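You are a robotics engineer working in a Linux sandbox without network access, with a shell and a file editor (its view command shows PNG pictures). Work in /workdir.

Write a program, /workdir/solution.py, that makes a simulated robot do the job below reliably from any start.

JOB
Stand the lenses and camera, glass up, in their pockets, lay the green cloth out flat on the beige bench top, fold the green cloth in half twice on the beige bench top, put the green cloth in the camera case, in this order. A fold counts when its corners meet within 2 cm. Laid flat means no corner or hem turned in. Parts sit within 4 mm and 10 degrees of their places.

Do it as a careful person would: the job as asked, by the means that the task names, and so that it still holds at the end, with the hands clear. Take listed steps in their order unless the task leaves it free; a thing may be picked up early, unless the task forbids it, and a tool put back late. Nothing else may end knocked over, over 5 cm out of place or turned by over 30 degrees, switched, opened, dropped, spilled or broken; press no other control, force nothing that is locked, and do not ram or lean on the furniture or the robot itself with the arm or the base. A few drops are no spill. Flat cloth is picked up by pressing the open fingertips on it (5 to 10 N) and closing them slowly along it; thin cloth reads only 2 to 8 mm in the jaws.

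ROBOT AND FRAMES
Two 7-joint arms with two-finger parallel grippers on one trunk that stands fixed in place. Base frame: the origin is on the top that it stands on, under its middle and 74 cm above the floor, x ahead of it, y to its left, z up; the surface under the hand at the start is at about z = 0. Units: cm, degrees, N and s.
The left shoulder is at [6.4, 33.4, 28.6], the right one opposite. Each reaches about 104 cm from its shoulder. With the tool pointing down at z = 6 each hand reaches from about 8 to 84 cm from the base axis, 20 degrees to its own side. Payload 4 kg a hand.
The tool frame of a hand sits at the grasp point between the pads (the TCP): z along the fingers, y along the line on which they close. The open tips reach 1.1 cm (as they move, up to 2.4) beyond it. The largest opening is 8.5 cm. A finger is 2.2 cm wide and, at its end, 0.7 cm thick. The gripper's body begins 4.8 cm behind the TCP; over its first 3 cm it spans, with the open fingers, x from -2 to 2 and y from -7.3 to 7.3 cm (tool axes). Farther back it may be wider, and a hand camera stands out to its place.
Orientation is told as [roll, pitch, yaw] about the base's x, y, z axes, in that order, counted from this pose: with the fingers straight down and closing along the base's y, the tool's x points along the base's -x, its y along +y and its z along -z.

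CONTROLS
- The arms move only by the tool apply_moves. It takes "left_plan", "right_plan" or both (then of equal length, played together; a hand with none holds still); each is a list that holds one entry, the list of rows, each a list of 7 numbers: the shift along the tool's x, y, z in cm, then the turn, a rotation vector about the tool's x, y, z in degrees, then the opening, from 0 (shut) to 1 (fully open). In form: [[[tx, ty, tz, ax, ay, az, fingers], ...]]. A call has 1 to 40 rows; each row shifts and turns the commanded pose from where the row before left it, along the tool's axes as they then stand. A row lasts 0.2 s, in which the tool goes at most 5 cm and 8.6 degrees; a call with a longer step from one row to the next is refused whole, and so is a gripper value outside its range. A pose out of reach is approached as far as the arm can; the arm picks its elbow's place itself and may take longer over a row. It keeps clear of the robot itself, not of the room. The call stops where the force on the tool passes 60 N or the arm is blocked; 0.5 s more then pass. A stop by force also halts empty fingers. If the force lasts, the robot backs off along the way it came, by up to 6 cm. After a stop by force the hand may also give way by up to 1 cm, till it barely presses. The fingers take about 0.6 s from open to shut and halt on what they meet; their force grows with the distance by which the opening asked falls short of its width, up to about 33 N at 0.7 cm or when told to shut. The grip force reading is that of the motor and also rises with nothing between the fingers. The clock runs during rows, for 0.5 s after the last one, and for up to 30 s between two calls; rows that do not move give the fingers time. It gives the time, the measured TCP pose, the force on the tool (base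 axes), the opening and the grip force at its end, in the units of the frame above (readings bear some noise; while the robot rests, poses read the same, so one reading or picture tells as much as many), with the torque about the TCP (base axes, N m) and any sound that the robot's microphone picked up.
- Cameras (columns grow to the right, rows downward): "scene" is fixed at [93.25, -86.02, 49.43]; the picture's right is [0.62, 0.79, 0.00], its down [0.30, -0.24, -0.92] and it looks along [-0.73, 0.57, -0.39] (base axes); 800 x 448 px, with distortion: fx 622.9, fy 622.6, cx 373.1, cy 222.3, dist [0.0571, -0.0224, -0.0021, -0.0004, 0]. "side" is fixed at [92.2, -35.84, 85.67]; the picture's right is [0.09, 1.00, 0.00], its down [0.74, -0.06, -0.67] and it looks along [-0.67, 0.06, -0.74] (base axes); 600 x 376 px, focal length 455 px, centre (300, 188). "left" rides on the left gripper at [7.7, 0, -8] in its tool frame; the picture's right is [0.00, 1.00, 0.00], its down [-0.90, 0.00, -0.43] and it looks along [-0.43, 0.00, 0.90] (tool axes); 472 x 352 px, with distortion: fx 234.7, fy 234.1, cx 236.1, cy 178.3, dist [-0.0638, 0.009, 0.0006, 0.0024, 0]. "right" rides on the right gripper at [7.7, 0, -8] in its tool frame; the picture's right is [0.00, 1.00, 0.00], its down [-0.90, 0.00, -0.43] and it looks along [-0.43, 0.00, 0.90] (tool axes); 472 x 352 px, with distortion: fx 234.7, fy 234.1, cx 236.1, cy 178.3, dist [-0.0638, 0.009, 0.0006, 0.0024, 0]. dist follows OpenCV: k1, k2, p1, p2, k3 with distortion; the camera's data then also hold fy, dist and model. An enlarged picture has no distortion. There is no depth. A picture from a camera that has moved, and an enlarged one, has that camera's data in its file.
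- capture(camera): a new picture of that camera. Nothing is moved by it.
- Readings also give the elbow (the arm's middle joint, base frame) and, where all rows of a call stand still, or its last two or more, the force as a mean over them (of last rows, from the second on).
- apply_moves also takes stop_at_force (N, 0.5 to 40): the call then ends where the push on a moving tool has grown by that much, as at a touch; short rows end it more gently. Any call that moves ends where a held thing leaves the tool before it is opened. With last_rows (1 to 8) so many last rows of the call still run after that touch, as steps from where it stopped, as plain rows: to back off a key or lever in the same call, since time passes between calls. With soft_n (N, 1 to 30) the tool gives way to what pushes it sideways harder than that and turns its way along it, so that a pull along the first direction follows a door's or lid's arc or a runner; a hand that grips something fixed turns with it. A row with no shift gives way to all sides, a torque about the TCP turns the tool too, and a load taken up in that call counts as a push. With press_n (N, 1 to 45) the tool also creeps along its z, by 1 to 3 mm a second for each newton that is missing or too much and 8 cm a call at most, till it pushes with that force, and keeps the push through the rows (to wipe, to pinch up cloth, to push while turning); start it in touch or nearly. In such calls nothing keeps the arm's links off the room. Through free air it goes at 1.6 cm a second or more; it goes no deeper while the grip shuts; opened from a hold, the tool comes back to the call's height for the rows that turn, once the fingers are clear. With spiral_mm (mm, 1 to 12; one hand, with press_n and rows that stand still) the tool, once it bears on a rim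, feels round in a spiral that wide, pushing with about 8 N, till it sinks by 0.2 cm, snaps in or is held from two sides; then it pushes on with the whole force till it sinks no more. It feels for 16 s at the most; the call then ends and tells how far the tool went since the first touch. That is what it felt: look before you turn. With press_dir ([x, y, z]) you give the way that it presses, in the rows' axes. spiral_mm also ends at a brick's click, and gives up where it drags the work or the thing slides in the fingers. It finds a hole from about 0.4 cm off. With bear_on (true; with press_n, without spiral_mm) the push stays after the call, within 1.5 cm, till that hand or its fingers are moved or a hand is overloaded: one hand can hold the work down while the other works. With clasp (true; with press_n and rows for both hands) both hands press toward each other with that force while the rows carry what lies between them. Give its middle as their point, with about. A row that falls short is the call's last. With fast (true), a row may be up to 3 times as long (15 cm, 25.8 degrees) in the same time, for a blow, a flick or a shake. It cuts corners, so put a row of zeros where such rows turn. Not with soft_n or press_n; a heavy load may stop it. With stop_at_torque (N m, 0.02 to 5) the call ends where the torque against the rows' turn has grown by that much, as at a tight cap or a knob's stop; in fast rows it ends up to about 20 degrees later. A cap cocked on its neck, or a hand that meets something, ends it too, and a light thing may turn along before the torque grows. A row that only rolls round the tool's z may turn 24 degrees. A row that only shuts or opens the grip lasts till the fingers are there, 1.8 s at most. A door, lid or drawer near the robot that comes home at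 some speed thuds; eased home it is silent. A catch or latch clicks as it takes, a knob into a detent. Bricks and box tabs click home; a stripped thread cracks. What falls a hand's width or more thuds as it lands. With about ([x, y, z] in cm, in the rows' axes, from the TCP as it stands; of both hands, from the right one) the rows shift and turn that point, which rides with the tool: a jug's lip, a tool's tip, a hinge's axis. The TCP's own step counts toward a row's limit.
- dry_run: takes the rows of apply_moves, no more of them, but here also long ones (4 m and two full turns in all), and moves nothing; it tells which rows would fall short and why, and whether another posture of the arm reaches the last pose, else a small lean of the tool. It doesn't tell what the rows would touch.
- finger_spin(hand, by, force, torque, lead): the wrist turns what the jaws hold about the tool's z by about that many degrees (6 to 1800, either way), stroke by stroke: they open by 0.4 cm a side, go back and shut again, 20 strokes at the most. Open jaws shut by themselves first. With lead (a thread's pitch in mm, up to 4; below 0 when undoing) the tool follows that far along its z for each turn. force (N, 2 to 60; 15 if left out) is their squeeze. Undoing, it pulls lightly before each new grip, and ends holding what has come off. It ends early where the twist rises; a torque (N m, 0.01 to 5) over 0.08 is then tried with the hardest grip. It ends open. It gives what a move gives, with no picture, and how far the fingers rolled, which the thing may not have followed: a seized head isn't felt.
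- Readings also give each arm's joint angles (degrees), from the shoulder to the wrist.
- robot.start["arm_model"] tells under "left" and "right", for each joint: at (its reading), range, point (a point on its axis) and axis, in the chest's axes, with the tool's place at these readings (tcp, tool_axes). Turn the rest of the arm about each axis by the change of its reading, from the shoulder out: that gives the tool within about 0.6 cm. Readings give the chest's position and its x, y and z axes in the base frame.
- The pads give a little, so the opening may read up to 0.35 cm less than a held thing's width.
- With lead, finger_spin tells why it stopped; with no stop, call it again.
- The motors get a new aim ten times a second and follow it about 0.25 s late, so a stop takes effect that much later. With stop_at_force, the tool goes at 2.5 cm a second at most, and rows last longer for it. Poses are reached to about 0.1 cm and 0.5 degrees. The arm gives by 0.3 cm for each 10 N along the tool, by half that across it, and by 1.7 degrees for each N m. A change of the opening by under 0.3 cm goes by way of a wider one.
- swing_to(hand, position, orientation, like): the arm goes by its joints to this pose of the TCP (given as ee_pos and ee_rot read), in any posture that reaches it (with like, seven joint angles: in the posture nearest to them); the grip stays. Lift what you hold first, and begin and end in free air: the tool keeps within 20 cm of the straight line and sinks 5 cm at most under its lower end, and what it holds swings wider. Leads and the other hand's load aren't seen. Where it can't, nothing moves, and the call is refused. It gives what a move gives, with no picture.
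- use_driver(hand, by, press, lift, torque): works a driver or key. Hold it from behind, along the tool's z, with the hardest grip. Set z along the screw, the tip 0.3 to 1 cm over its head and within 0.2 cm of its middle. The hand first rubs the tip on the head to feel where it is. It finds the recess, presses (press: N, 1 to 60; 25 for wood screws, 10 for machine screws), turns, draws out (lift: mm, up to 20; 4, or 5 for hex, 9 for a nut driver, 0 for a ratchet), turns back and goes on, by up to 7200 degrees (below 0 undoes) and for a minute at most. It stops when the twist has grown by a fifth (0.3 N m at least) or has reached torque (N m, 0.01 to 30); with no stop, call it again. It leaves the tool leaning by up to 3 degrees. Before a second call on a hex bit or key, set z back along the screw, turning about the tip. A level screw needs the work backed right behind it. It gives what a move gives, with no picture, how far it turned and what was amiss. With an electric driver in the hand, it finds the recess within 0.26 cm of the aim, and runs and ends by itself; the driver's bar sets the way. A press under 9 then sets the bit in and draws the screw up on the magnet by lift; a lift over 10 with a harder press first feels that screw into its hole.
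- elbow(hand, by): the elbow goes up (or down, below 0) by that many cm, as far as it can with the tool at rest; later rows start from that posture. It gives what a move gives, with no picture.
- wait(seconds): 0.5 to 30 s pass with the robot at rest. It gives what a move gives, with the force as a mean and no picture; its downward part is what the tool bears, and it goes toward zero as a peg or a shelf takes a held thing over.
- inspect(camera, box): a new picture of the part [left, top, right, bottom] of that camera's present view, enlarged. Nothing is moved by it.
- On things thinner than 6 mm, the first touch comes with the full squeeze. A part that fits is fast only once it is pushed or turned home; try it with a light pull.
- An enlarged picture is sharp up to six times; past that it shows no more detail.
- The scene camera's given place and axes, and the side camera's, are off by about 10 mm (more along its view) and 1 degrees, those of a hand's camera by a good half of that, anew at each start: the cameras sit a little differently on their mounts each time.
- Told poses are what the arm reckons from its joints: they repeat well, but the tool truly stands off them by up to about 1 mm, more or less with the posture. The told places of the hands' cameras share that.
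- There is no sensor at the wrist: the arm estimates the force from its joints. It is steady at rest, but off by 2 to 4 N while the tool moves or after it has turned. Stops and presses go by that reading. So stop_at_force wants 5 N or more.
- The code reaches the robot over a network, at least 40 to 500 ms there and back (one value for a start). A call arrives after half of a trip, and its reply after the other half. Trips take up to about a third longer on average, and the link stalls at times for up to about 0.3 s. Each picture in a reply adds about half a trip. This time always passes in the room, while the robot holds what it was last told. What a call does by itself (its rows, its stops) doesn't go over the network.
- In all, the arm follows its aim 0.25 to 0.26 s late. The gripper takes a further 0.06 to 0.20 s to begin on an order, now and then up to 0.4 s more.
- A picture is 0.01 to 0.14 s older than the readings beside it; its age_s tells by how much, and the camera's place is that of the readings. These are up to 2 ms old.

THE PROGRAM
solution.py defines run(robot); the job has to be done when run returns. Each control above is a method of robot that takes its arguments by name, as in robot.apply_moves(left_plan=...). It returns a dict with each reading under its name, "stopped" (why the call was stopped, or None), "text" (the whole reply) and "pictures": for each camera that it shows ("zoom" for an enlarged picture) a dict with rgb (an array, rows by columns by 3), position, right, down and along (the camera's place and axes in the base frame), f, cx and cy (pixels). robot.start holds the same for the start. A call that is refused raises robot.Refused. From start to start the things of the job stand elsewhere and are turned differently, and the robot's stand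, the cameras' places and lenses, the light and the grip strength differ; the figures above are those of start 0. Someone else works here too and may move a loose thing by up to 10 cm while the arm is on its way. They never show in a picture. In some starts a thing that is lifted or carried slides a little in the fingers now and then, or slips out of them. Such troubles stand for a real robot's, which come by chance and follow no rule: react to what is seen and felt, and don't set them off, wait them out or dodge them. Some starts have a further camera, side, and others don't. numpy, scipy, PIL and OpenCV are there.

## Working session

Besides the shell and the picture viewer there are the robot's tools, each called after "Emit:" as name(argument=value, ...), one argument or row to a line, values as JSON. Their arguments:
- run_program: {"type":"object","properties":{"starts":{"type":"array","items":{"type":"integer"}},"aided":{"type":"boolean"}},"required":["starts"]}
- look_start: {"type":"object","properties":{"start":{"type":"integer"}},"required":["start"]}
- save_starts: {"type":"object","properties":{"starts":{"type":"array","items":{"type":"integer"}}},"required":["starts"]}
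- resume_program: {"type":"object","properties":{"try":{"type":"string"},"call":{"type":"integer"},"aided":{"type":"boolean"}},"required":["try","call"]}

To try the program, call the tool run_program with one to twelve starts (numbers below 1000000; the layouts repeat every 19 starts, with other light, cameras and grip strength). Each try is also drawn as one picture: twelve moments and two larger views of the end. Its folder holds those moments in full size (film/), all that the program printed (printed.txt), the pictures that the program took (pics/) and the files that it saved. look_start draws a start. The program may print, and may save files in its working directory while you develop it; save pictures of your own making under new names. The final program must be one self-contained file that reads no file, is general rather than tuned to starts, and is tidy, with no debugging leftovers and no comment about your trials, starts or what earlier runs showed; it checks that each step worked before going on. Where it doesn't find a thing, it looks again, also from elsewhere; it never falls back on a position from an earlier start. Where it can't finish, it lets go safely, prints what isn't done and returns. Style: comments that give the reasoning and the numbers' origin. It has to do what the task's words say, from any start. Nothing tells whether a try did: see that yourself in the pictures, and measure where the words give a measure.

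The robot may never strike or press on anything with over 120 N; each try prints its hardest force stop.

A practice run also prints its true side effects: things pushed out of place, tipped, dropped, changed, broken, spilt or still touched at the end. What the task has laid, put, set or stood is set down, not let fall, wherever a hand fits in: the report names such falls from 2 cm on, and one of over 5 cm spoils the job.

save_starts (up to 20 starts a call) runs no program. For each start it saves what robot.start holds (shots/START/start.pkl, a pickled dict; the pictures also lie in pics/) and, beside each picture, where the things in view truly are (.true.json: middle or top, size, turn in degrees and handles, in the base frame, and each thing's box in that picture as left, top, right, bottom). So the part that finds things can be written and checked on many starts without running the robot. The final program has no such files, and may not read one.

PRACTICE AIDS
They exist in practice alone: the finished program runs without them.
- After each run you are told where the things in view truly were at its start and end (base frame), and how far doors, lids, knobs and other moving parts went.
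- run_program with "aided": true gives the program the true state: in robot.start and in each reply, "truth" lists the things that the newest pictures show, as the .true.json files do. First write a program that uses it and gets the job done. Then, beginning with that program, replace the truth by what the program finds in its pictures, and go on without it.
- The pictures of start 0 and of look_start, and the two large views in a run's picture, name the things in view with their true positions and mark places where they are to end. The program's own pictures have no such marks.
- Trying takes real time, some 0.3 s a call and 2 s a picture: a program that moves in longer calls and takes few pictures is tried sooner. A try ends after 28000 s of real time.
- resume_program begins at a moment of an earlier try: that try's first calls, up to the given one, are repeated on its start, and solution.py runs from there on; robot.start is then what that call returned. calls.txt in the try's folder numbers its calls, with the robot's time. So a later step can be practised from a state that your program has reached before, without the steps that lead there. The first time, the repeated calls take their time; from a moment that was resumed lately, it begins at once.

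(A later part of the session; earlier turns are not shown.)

```bash
cd /workdir && ls -la . src dev && wc -l src/*.py dev/exp6.py dev/hook.py
```

```text
.:
total 136
drwxr-xr-x  8 agent agent  4096 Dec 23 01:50 .
drwxr-xr-x 22 root  root   4096 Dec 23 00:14 ..
drwxr-xr-x  2 agent agent  4096 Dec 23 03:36 dev
drwxr-xr-x  2 agent agent  4096 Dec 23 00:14 pics
drwxr-xr-x 61 agent agent  4096 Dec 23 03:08 runs
drwxr-xr-x 22 agent agent  4096 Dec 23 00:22 shots
-rw-r--r--  1 agent agent 94298 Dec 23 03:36 solution.py
drwxr-xr-x  2 agent agent  4096 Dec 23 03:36 src
drwxr-xr-x  3 agent agent  4096 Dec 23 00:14 start0

dev:
total 133524
drwxr-xr-x 2 agent agent      4096 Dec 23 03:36 .
drwxr-xr-x 8 agent agent      4096 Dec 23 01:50 ..
-rw-r--r-- 1 agent agent      2831 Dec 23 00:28 base0.py
-rw-r--r-- 1 agent agent 120589096 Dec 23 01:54 c1.pkl
-rw-r--r-- 1 agent agent      1832 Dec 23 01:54 c1.py
-rw-r--r-- 1 agent agent      1813 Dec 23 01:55 c2.py
-rw-r--r-- 1 agent agent      1959 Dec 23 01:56 c3.py
-rw-r--r-- 1 agent agent       533 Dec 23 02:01 c4.py
-rw-r--r-- 1 agent agent       724 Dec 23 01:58 c5.py
-rw-r--r-- 1 agent agent       521 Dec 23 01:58 c6.py
-rw-r--r-- 1 agent agent      1061 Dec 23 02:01 c7.py
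-rw-r--r-- 1 agent agent      2690 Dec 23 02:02 cal6.pkl
-rw-r--r-- 1 agent agent      1287 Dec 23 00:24 cam.py
-rw-r--r-- 1 agent agent      1537 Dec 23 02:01 dv.py
-rw-r--r-- 1 agent agent      1976 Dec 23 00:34 exp1.py
-rw-r--r-- 1 agent agent      1490 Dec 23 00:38 exp2.py
-rw-r--r-- 1 agent agent      5347 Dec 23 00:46 exp3.py
-rw-r--r-- 1 agent agent     10252 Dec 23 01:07 exp4.py
-rw-r--r-- 1 agent agent       435 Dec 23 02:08 exp5.py
-rw-r--r-- 1 agent agent      3553 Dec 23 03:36 exp6.py
-rw-r--r-- 1 agent agent      2309 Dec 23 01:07 hook.py
-rwxr-xr-x 1 agent agent       193 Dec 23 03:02 keys.sh
-rw-r--r-- 1 agent agent   1455005 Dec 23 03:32 m.png
-rw-r--r-- 1 agent agent   2044671 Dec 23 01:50 m2.png
-rw-r--r-- 1 agent agent      3543 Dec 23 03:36 mock.py
-rw-r--r-- 1 agent agent       735 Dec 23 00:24 mont.py
-rw-r--r-- 1 agent agent      1169 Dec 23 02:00 p0.py
-rw-r--r-- 1 agent agent      1232 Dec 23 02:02 p1.py
-rw-r--r-- 1 agent agent       813 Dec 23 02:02 p2.py
-rw-r--r-- 1 agent agent      1250 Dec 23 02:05 p3.py
-rw-r--r-- 1 agent agent      8135 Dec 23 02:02 parts6.pkl
-rw-r--r-- 1 agent agent       587 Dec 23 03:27 q1.py
-rw-r--r-- 1 agent agent       685 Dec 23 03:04 q2.py
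-rw-r--r-- 1 agent agent       995 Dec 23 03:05 q3.py
-rw-r--r-- 1 agent agent      1630 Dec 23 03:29 q4.py
-rw-r--r-- 1 agent agent   3054859 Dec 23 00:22 scene0.png
-rw-r--r-- 1 agent agent   2970964 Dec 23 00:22 scene1.png
-rw-r--r-- 1 agent agent   3177286 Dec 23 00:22 side0.png
-rw-r--r-- 1 agent agent   3234063 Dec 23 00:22 side1.png
-rw-r--r-- 1 agent agent       919 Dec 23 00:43 t1.py
-rw-r--r-- 1 agent agent       330 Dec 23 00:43 t2.py
-rw-r--r-- 1 agent agent      1070 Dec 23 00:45 t3.py
-rw-r--r-- 1 agent agent       572 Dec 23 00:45 t4.py
-rw-r--r-- 1 agent agent       898 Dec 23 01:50 t5.py
-rw-r--r-- 1 agent agent      1126 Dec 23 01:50 t6.py
-rw-r--r-- 1 agent agent      1024 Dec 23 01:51 t7.py
-rw-r--r-- 1 agent agent      1227 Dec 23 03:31 t8.py
-rw-r--r-- 1 agent agent       443 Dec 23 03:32 t9.py

src:
total 112
drwxr-xr-x 2 agent agent  4096 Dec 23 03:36 .
drwxr-xr-x 8 agent agent  4096 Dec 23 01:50 ..
-rw-r--r-- 1 agent agent 17963 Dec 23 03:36 a_rig.py
-rw-r--r-- 1 agent agent 10856 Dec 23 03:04 b_case.py
-rw-r--r-- 1 agent agent 12914 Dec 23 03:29 c_parts.py
-rw-r--r-- 1 agent agent  6394 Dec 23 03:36 d_clothsee.py
-rw-r--r-- 1 agent agent  9700 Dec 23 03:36 e_scene.py
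-rw-r--r-- 1 agent agent 14012 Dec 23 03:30 f_stow.py
-rw-r--r-- 1 agent agent  6016 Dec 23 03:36 g_pinch.py
-rw-r--r-- 1 agent agent 10581 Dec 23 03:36 h_cloth.py
  398 src/a_rig.py
  210 src/b_case.py
  254 src/c_parts.py
  120 src/d_clothsee.py
  195 src/e_scene.py
  258 src/f_stow.py
  114 src/g_pinch.py
  187 src/h_cloth.py
   66 dev/exp6.py
   40 dev/hook.py
 1842 total
```

```bash
cd /workdir && cat src/g_pinch.py && cat src/h_cloth.py
```

```text
# ---------------------------------------------------------------- holding the cloth

# The fingers come down opening cm apart on a line with the bearing way, and meet at spot.
Pinch = collections.namedtuple("Pinch", "spot way opening at_edge")
HOVER = 5.0


def edge_pinch(place, inward, bite):
    """One finger holds the cloth down, bite cm inside its edge; the other sweeps the edge up to it."""
    return Pinch(place + bite * heading(inward), inward, bite + 1.4, True)


def ridge_pinch(spot, across, opening):
    """Both fingers stand on the cloth and push up a ridge between them."""
    return Pinch(spot, across, opening, False)


def clearance(balls, others):
    return (length(balls[0][:, None] - others[0]) - balls[1][:, None] - others[1]).min()


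class Fingers:
    """Pinches the cloth, carries it and lets it go."""

    def __init__(self, scene):
        self.scene, self.rig = scene, scene.rig

    def tip(self, hand):
        p, axes = self.rig.pose(hand)
        return p + tip_reach(0) * axes[:, 2]

    def holds(self, hand):
        """Shut on nothing, the fingers read 0.00 to 0.03 cm."""
        return self.rig.opening[hand] == 0 and self.rig.width(hand) > 0.04

    def poses(self, hand, pinch, relief):
        """Costs and poses for touching down, the cheapest first. The tool may only tilt about the
        line on which it closes, so that both fingers touch."""
        way = heading(pinch.way)
        middle = pinch.spot - pinch.at_edge * pinch.opening / 2 * way
        options = []
        for flip, tilt in itertools.product((90, -90), range(-48, 49, 4)):
            # 2 degrees of roll let the outer finger reach the bench beside the cloth.
            axes = turn(heading(pinch.way - 90), 2 * pinch.at_edge) @ turn(way, tilt) @ tool_axes(pinch.way + flip)
            p = middle - axes @ (-np.clip(5 * axes[2, 0], -0.7, 0.7), 0, tip_reach(pinch.opening))
            p[2] = self.scene.case.height(middle) - axes[2, 2] * tip_reach(pinch.opening) + 1.1 * abs(axes[2, 0])
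            load = max(strain(hand, p + up * UP, axes) for up in (0, HOVER))
            points = posed(hand_skin(round(pinch.opening, 1)), (p, axes))
            blocked = relief.room(points, 0.4) < -0.3 or relief.cramped(points)
            options.append((300 * max(load - 0.97, 0) + 2 * load + tilt ** 2 / 40 + 100 * blocked, (p, axes)))
        return sorted(options, key=lambda option: option[0])

    def plan(self, pinches):
        """The cost of these pinches, and poses for them that keep the two hands apart."""
        rig, relief = self.rig, self.scene.relief()
        options = []
        for hand in HANDS:
            if hand in pinches:
                options.append([(cost, pose, hand_balls(*pose, pinches[hand].opening))
                                for cost, pose in self.poses(hand, pinches[hand], relief)[:24]])
            else:
                options.append([(0, rig.pose(hand), hand_balls(*rig.pose(hand), rig.width(hand)))])
        cost, left, right = min(((left[0] + right[0] + 10 * max(3 - clearance(left[2], right[2]), 0), left[1], right[1])
                                 for left, right in itertools.product(*options)), key=lambda pair: pair[0])
        return cost, {"left": left, "right": right}

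    def take(self, outline, pinches):
        """Pinches the cloth with each hand named, the left first, after a close look from each."""
        cost, poses = self.plan(pinches)
        print("take", pinches, cost, [lean_and_yaw(poses[hand][1]) for hand in pinches])
        if cost > 80:
            raise Trouble("the cloth can't be reached there")
        hands = [hand for hand in HANDS if hand in pinches]
        for hand in hands[::-1]:
            p, axes = poses[hand]
            self.scene.travel(hand, (p + HOVER * UP, axes), round(pinches[hand].opening, 1))
            poses[hand] = p + outline.shift_in(self.rig.look(hand), pinches[hand].spot), axes
        for hand in hands:
            self.pinch(hand, pinches[hand], poses[hand])

    def pinch(self, hand, pinch, pose):
        rig, way = self.rig, heading(pinch.way)
        down = (-pose[1][2]).tolist()
        for deeper in (0.0, 0.5, 1.0):
            p = pose[0] + pinch.at_edge * deeper * way
            rig.glide({hand: [(p + 2.5 * UP, pose[1], pinch.opening), (p + 0.7 * UP, pose[1])]}, speed=10, rest=1)
            press = float(np.clip(8 + rig.force(hand)[2], 5, 13))  # 8 N over what it reads in free air
            rig.move({hand: [rig.pose(hand)]}, rest=6, press_n=press, press_dir=down)
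            p, axes = rig.pose(hand)
            # The tool backs off as the closing tips advance, and at an edge it follows the outer finger.
            p += pinch.at_edge * pinch.opening / 2 * way - (tip_reach(0) - tip_reach(pinch.opening)) * axes[:, 2]
            rig.move({hand: [(p, axes, 0.0)]}, speed=3, rest=1, press_n=press, press_dir=down)
            rig.move({hand: [raised(rig.pose(hand), 1.3)]}, speed=10)
            print("pinch", hand, rig.width(hand), self.tip(hand))
            if self.holds(hand):
                return
        raise Trouble(f"the {hand} hand gets no hold of the cloth")

    def carry(self, ways, speed=15, **options):
        """Takes each hand named through its list of (fingertips' place, wanted axes)."""
        self.rig.glide({hand: [easy_pose(hand, np.array(tip, float), axes) for tip, axes in way]
                        for hand, way in ways.items()}, speed=speed, **options)
        if not all(map(self.holds, ways)):
            raise Trouble("the cloth has slipped out")

    def release(self, hands, onward):
        """Opens the fingers and goes on a little the way they came, which wipes the pinched end
        down and outward."""
        rig = self.rig
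        rig.move({hand: [(*rig.pose(hand), 4.0)] for hand in hands}, speed=10, rest=1)
        rig.move({hand: [easy_pose(hand, self.tip(hand) + 2.5 * heading(onward) + up * UP, rig.pose(hand)[1])
                         for up in (0.3, 9)] for hand in hands}, speed=12)


# ---------------------------------------------------------------- spreading and folding the cloth

CLOTH = 35.1  # its side, measured lying flat
NEAR_LEFT, NEAR_RIGHT, FAR_RIGHT, FAR_LEFT = range(4)


class Folding:
    """Lays the cloth flat, folds it twice and puts it in the case.

    All of it is done by one move: hang the cloth from both hands in front of the bench and draw it
    in over the edge. What hangs is pulled straight by its own weight, so nothing can turn under."""

    CORNER_BITE, HEM_BITE, HEM_INSET, RIDGES, STRIP_TURN = 2.5, 1.6, 2.0, (3.0, 4.0), -30

    def __init__(self, scene):
        self.scene, self.rig, self.fingers = scene, scene.rig, Fingers(scene)
        # The work is done to the right of the board, where both arms reach.
        self.left_y = min(scene.case.board.to_base([0, Case.BOARD[0][1], 0])[1] - 2.5, -17)
        self.middle = np.array([25, scene.case.origin[1] - 60, 0])  # where to look first
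        self.edge_x = None

    def find_edge(self):
        for x, y in ((50, -20), (58, -12), (44, -26)):
            spot = np.array([x, self.left_y + y, 0])
            self.edge_x = front_edge(self.scene.look_at("right", spot, 44), spot[1])
            if self.edge_x:
                return
        raise Trouble("the bench's front edge isn't to be seen")

    def see(self, hand, middle, distance):
        """The outline in a picture from above that is about square to the bench, or None."""
        twist = wrap(180 - easy_yaw(hand, middle)) if hand == "right" else 0
        view = self.scene.look_at(hand, middle, distance, twist=twist)
        rim = cloth_rim(view)
        return None if rim is None else Outline(view, rim)

    def survey(self, distance=47):
        """The whole outline, wherever on the bench the cloth is."""
        self.scene.travel("left", (np.array([40, self.left_y + 32, 30]), tool_axes(140)))
        for shift in ((0, 0), (0, 25), (0, -25), (0, 50)):
            middle = self.middle + (*shift, 0)
            for _ in range(3):
                outline = self.see("right", middle - (1.5, 0, 0), distance)
                distance = 47
                if outline is None:
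                    break
                if not outline.cut_off and length(outline.middle - middle) < 6:
                    self.middle = outline.middle
                    return outline
                middle = outline.middle
        raise Trouble("the cloth isn't to be seen")

    def draw_in(self, axes, hang, inset, end_x, stretch_to=None, swerve=0):
        """Hangs what both hands hold in front of the bench, and draws it in till the left fingers
        are at end_x and inset cm inside the work place. With stretch_to, the hands first part till
        it is taut, that far at most. With swerve, it ends turned by that many degrees."""
        fingers = self.fingers
        tips = {hand: fingers.tip(hand) for hand in HANDS}
        span = length(tips["right"] - tips["left"])
        skew = wrap(bearing(tips["right"] - tips["left"]) + 90)
        y, out = self.left_y - inset, self.edge_x + 5

        def ways(*steps):
            return {hand: [(np.array(left) + (hand == "right") * span * heading(turned - 90),
                            turn(UP, turned) @ axes[hand]) for left, turned in steps] for hand in HANDS}

        rise = np.array([max(tips["left"][0], 36), min(tips["left"][1], y), min(hang + 2, 22)])
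        fingers.carry(ways((rise, skew), ((rise + (out, y, hang + 3)) / 2, skew / 2), ((out, y, hang + 3), 0)), rest=2)
        if stretch_to and stretch_to > span:
            span = stretch_to
            self.rig.move({"right": [easy_pose("right", *ways(((out, y, hang + 3), 0))["right"][0])]},
                          speed=2.5, stop_at_force=5)
            span = length(fingers.tip("right") - fingers.tip("left")) - 0.8
            print("stretched", span)
        self.hanging()
        straight = end_x + 3 if swerve else end_x + 6
        fingers.carry(ways(((out, y, min(0.45 * hang, 12)), 0), ((self.edge_x, y, 5), 0), ((straight, y, 3.5), 0),
                           (((straight + end_x) / 2, y, 3), swerve / 2), ((end_x, y, 1.8), swerve)))

    def hanging(self):
        pass

    def squared(self):
        """The tools' axes as they will be once the line between the hands is turned along y."""
        skew = bearing(self.fingers.tip("right") - self.fingers.tip("left")) + 90
        return {hand: turn(UP, -skew) @ self.rig.pose(hand)[1] for hand in HANDS}

    def take_tip(self, hand, outline, tips, bite):
        """Pinches the first of these tips that the hand can get at."""
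        for tip in tips:
            pinches = [(abs(off) / 4, edge_pinch(tip.place, tip.inward + off, bite)) for off in (0, 20, -20, 40, -40)]
            cost, pinch = min(((fine + self.fingers.plan({hand: pinch})[0], pinch) for fine, pinch in pinches),
                              key=lambda option: option[0])
            if cost < 60 and tip.place[0] < self.edge_x - 1:
                return self.fingers.take(outline, {hand: pinch})
        raise Trouble("no corner of the cloth can be got at")

    def upright(self, hand, yaw):
        """Fingers down, as near to that yaw as is comfortable over the whole work place."""
        easy = easy_yaw(hand, (42, self.left_y - 17 + 16 * SIDE[hand], 0))
        return tool_axes(easy + np.clip(wrap(yaw - easy), -75, 75))

    def shake_out(self, outline):
        """Gets two neighbouring corners into the hands and lays the cloth out roughly.

        Hung from a point of its hem, its lowest point is a corner. Hung from both, its lowest point
        is a neighbour of that corner."""
        fingers = self.fingers
        tips = sorted(outline.tips(), key=lambda tip: tip.angle / 10 - length(tip.place - outline.middle)
                      - 0.3 * tip.place[0])
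        if outline.area > 450:  # its tips are corners; hung from two opposite ones, the others hang together
            tips = [outline.beside(tip.place, along) for tip in tips for along in (7, -7)]
        self.take_tip("right", outline, tips, 3.0)

        y = self.left_y - 4
        trailing = tool_axes(165, 15, 90)
        for run_up in (0, 4, -3):
            # It hangs 39 to 47 cm. The tail lands on a shallow slope, so that it trails.
            fingers.carry({"right": [((max(fingers.tip("right")[0], 34), fingers.tip("right")[1] + 5, 33), trailing),
                                     ((44, y + 11, 49), trailing)]}, speed=20, rest=2)
            self.hanging()
            fingers.carry({"right": [((43, y - 15, 37 - run_up), trailing), ((40, y - 40, 4), trailing)]})
            outline = self.see("left", np.array([42, y - 8, 0]), 36)
            if outline is None:
                raise Trouble("the cloth's tail isn't to be seen")
            tail = max(outline.tips(180), key=lambda tip: tip.place[1] - tip.angle / 20)
            print("tail", tail)
            if tail.angle < 102:
                break
        self.take_tip("left", outline, [tail], self.CORNER_BITE)
        axes = {hand: self.upright(hand, lean_and_yaw(axes)[1]) for hand, axes in self.squared().items()}
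        self.draw_in(axes, 32, 2.5, 23, stretch_to=40)
        fingers.release(["right"], 180)

        self.middle = np.array([40, self.left_y - CLOTH / 2, 0])
        outline = self.see("right", self.middle + (2, -3, 0), 38)
        if outline is None:
            raise Trouble("the cloth isn't to be seen")
        apex = max(outline.tips(180), key=lambda tip: tip.place[0] - tip.angle / 20)
        print("apex", apex, length(apex.place - fingers.tip("left")))
        if apex.angle > 108 or not 27 < length(apex.place - fingers.tip("left")) < 37:
            raise Trouble("the lowest point wasn't the next corner")
        self.take_tip("right", outline, [apex], self.CORNER_BITE)
        axes["right"] = self.upright("right", lean_and_yaw(self.squared()["right"])[1])
        self.draw_in(axes, CLOTH - 1, 2.5, 22.5, stretch_to=CLOTH - 1.4 * self.CORNER_BITE + 1.5)
        fingers.release(HANDS, 180)

    def lay_by_hem(self, outline):
        """Lays the cloth again, held by its far hem, which the last laying left straight."""
        corners, gaps = outline.corners()
        hem = corners[FAR_RIGHT] - corners[FAR_LEFT]
        # The fingers keep off a corner or side that is turned in, or they would crease it so.
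        insets = self.HEM_INSET + np.maximum(1.4 * gaps - 0.7, 0) + max(CLOTH - 0.7 - length(hem), 0)
        self.fingers.take(outline, {
            hand: edge_pinch(outline.beside(corners[k] + SIDE[hand] * insets[k] * unit(hem)).place,
                             bearing(hem) - 90, self.HEM_BITE)
            for hand, k in (("left", FAR_LEFT), ("right", FAR_RIGHT))})
        end_x = self.edge_x - 1.2 - CLOTH + self.HEM_BITE
        self.draw_in(self.squared(), CLOTH - self.HEM_BITE, insets[FAR_LEFT], end_x)
        self.fingers.release(HANDS, 180)
        self.middle = np.array([self.edge_x - 1.2 - CLOTH / 2, self.left_y - CLOTH / 2, 0])

    def fold(self, outline, ends, opening, inset, end_x, swerve=0):
        """Lifts the line between these two points of the outline, the left hand's first. Both
        halves then hang from it, corner to corner, and are laid down together."""
        line = ends[1] - ends[0]
        self.fingers.take(outline, {hand: ridge_pinch(end + SIDE[hand] * inset * unit(line), bearing(line) + 90, opening)
                                    for hand, end in zip(HANDS, ends)})
        self.draw_in(self.squared(), (CLOTH - opening) / 2, inset + 0.5, end_x, swerve=swerve)
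        self.middle = at_height(sum(map(self.fingers.tip, HANDS)) / 2 + (CLOTH / 4 - opening / 2) * heading(swerve), 0)
        self.fingers.release(HANDS, 180 + swerve)

    def put_down(self):
        """After trouble: brings what the hands still hold over the work place, and lets go of it."""
        fingers, rig = self.fingers, self.rig
        tips = {hand: fingers.tip(hand) for hand in HANDS if fingers.holds(hand)}
        if tips and max(tip[2] for tip in tips.values()) > 3.5:
            x, y, z = np.max(list(tips.values()), axis=0)
            aside = min(self.left_y - (4 if len(tips) == 2 else 10) - y, 0)
            rig.move({hand: [easy_pose(hand, at_height(tip + (to_x - x, aside, 0), height), rig.pose(hand)[1])
                             for to_x, height in ((x, max(z, 8)), (45, max(z, 8)), (30, 3))]
                      for hand, tip in tips.items()}, speed=15)
        for hand in HANDS:
            if rig.opening[hand] < FULL_OPENING:
                fingers.release([hand], 180)
```

```bash
cd /workdir && cat dev/hook.py && cat dev/exp6.py
```

```text
# ---- dev instrumentation
import time as _t, pickle as _pk
np.set_printoptions(precision=2,suppress=True,linewidth=200)
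_T0=_t.time(); _N=[0]; _TR={}; _V=[0]
def log(*a):
    with open('log.txt','a') as f: f.write(' '.join(str(x) for x in a)+'\n')
print=log
_call=Rig.call
def _c(self,name,**k):
    try: r=_call(self,name,**k)
    except Trouble as e:
        log('   ! REFUSED',e); raise
    _N[0]+=1
    for t in r.get('truth',[]):
        if 'centre' in t: _TR[t['name']]=t
    if name not in('capture','inspect','dry_run'):
        hs=[h for h in HANDS if h+'_plan' in k or k.get('hand')==h]
        log('   #%d %.0fs/%.0f %s'%(_N[0],self.state['clock'],_t.time()-_T0,name[:5]),*['%s %s F%s w%.2f g%.0f el%s'%(h[0],np.round(self.pose(h)[0],2),np.round(self.force(h)),self.width(h),self.state[h+'_gripper_force'],np.round(self.state[h+'_elbow'])) for h in hs],(r['stopped'] or '')[:110],*[l for l in r['text'].split('\n') if not l.startswith(('left','right','clock','chest','stopped'))])
    return r
Rig.call=_c
_look=Rig.look
def _l(self,hand,points=None):
    v=_look(self,hand,points); _V[0]+=1; v.n=_V[0]
    pic=dict(next(iter(self.state['pictures'].values())))
    cv2.imwrite('v%03d.png'%v.n,pic.pop('rgb')[:,:,::-1])
    with open('views.pkl','ab') as f: _pk.dump(dict(n=v.n,pic=pic,hand=hand,pose={h:self.pose(h) for h in HANDS},width={h:self.width(h) for h in HANDS},mount=self.mount[hand].copy(),truth=dict(_TR),call=_N[0]),f)
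    log('   view',v.n,hand,'#%d'%_N[0])
    return v
Rig.look=_l
def snap(rig,cam='side'):
    if cam in rig.robot.start['pictures']: rig.call('capture',camera=cam)
def cl():
    t=_TR.get('green cloth')
    if t: log('CLOTH',t['own_corners'],t['top_z'],t['lies_open'],{k:v for k,v in t.items() if k not in('name','centre','corners','own_corners','top_z','lies_open')} or '')
    return t
_LAY={0: [27.1, -67.5], 1: [28.1, -77.1], 2: [24.6, -73.0], 3: [23.2, -37.6], 4: [26.1, -71.9], 5: [21.8, -78.6], 6: [28.1, -74.6], 7: [28.6, -42.7], 8: [22.5, -44.7], 9: [24.8, -38.3], 10: [24.9, -75.2], 11: [27.0, -72.6], 12: [28.9, -43.8], 13: [28.2, -78.8], 14: [22.5, -39.7], 15: [24.3, -77.2], 16: [18.4, -73.6], 17: [23.0, -74.4], 18: [18.5, -43.6]}
def layout():
    c=_TR['green cloth']['centre'][:2]
    return min(_LAY,key=lambda k:length(np.subtract(_LAY[k],c)))

class X(Folding):
    def hanging(self):
        self.rig.call('capture',camera='scene'); cl()
    def look(self,name,d=47):
        o=self.survey(d); cl(); c,g=o.corners()
        log('SURVEY',name,'area %.0f'%o.area,c[:,:2].round(1).tolist(),'gaps',g,'sides',length(c-np.roll(c,-1,0)),'wav %.2f'%o.waviness(c))
        return o,c,g
def run(robot):
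    import traceback
    try: go(robot)
    except Exception: log('EXC',traceback.format_exc())
def go(robot):
    for t in robot.start.get('truth',[]):
        if 'centre' in t: _TR[t['name']]=t
    rig=Rig(robot); scene=Scene(rig); scene.get_bearings(); f=X(scene); F=f.fingers
    scene.park('left'); f.find_edge(); log('edge',f.edge_x)
    o,c,g=f.look('heap',40)
    i=layout()%12
    f.CORNER_BITE=(2.0,2.5,3.0)[i%3]; f.HEM_INSET=(1.8,3.0)[i%2]; R1=(3.0,4.0)[i//2%2]
    F2,R2,T=[('a',4,2),('a',6,4),('c',4,2),('b',5,3),('a',4,4),('c',4,3),('a',6,2),('b',7,1),('c',4,4),('a',5,1),('b',4,2),('a',3,3)][i]
    log('VARIANT',f.CORNER_BITE,f.HEM_INSET,R1,F2,R2,T)
    shakes=lays=0
    while True:
        try:
            if o.area>950 and g[2:].max()<3.5 and 30<length(c[2]-c[3])<37:
                if lays and (lays>1 or o.area>1185 and g.max()<1.5): break
                lays+=1; f.lay_by_hem(o); name='flat'
            else:
                shakes+=1
                if shakes>2: return
                f.shake_out(o); name='rough'
        except Trouble as t:
            log('Looking again',t); f.put_down(); name='trouble'
        o,c,g=f.look(name)
    for k in range(4): rig.look('right',box_points(c[k],[5,5,0]))
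    f.fold(o,((c[0]+c[3])/2,(c[1]+c[2])/2),R1,2.2,39,-30 if F2!='b' else 0)
    o,c,g=f.look('fold1',40)
    ends=((c[0]+c[1])/2,(c[2]+c[3])/2); u=unit(ends[1]-ends[0]); out=f.edge_x+5
    def one(axes,hang,y,end_x,z=0):
        t=F.tip('right'); a=rig.pose('right')[1]
        F.carry({'right':[(at_height(t,hang+3+z),a),((out,y,hang+3+z),axes)]},rest=2); f.hanging()
        F.carry({'right':[((out,y,7+z),axes),((f.edge_x,y,5+z),axes),((end_x+6,y,3.5+z),axes),((end_x,y,1.8+z/2),axes)]})
        F.release(['right'],180)
    if F2=='a': f.fold(o,ends,R2,2.2,37)
    if F2=='c':
        F.take(o,{'left':ridge_pinch(ends[0]+2*u,bearing(u)+90,R2),'right':edge_pinch(ends[1],bearing(-u),2.8)})
        f.draw_in(f.squared(),16,2.7,37); F.release(HANDS,180)
    if F2=='b':
        F.take(o,{'right':ridge_pinch(c.mean(0),bearing(u)+90,R2)})
        one(tool_axes(90),15.5,f.left_y-10,37)
    f.middle=np.array([44,f.left_y-9.5,0])
    o,c,g=f.look('fold2',28)
    u=unit(c[1]-c[0]); inward=bearing(u)+90; bay=scene.case.to_base([3.4,0,1.3]); mid=o.beside((c[0]+c[1])/2).place
    if T in (1,3):
        scene.park('left')
        F.take(o,{'right':ridge_pinch(mid+1.3*heading(inward),bearing(u),4.0) if T==1 else edge_pinch(mid,inward,2.0)})
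        one(turn(UP,-inward)@rig.pose('right')[1],16.5,bay[1],bay[0]-6.5,3)
    else:
        P={h:o.beside(c[k]+SIDE[h]*2.3*u).place for h,k in (('left',0),('right',1))}
        F.take(o,{h:edge_pinch(P[h],inward,2.0) if T==2 else ridge_pinch(P[h]+2.9*heading(inward),inward,4.0) for h in HANDS})
        ax=f.squared(); span=length(F.tip('left')-F.tip('right'))
        F.carry({h:[(at_height(F.tip(h),22),rig.pose(h)[1]),((out,bay[1]+SIDE[h]*span/2,22),ax[h])] for h in HANDS},rest=2); f.hanging()
        F.carry({h:[((x,bay[1]+SIDE[h]*span/2,z),ax[h]) for x,z in ((out,10),(f.edge_x,8),(bay[0],6.5),(bay[0]-6.5,3.3))] for h in HANDS})
        F.release(HANDS,0)
    scene.park('left'); f.see('right',bay,30); cl(); log('END')
```

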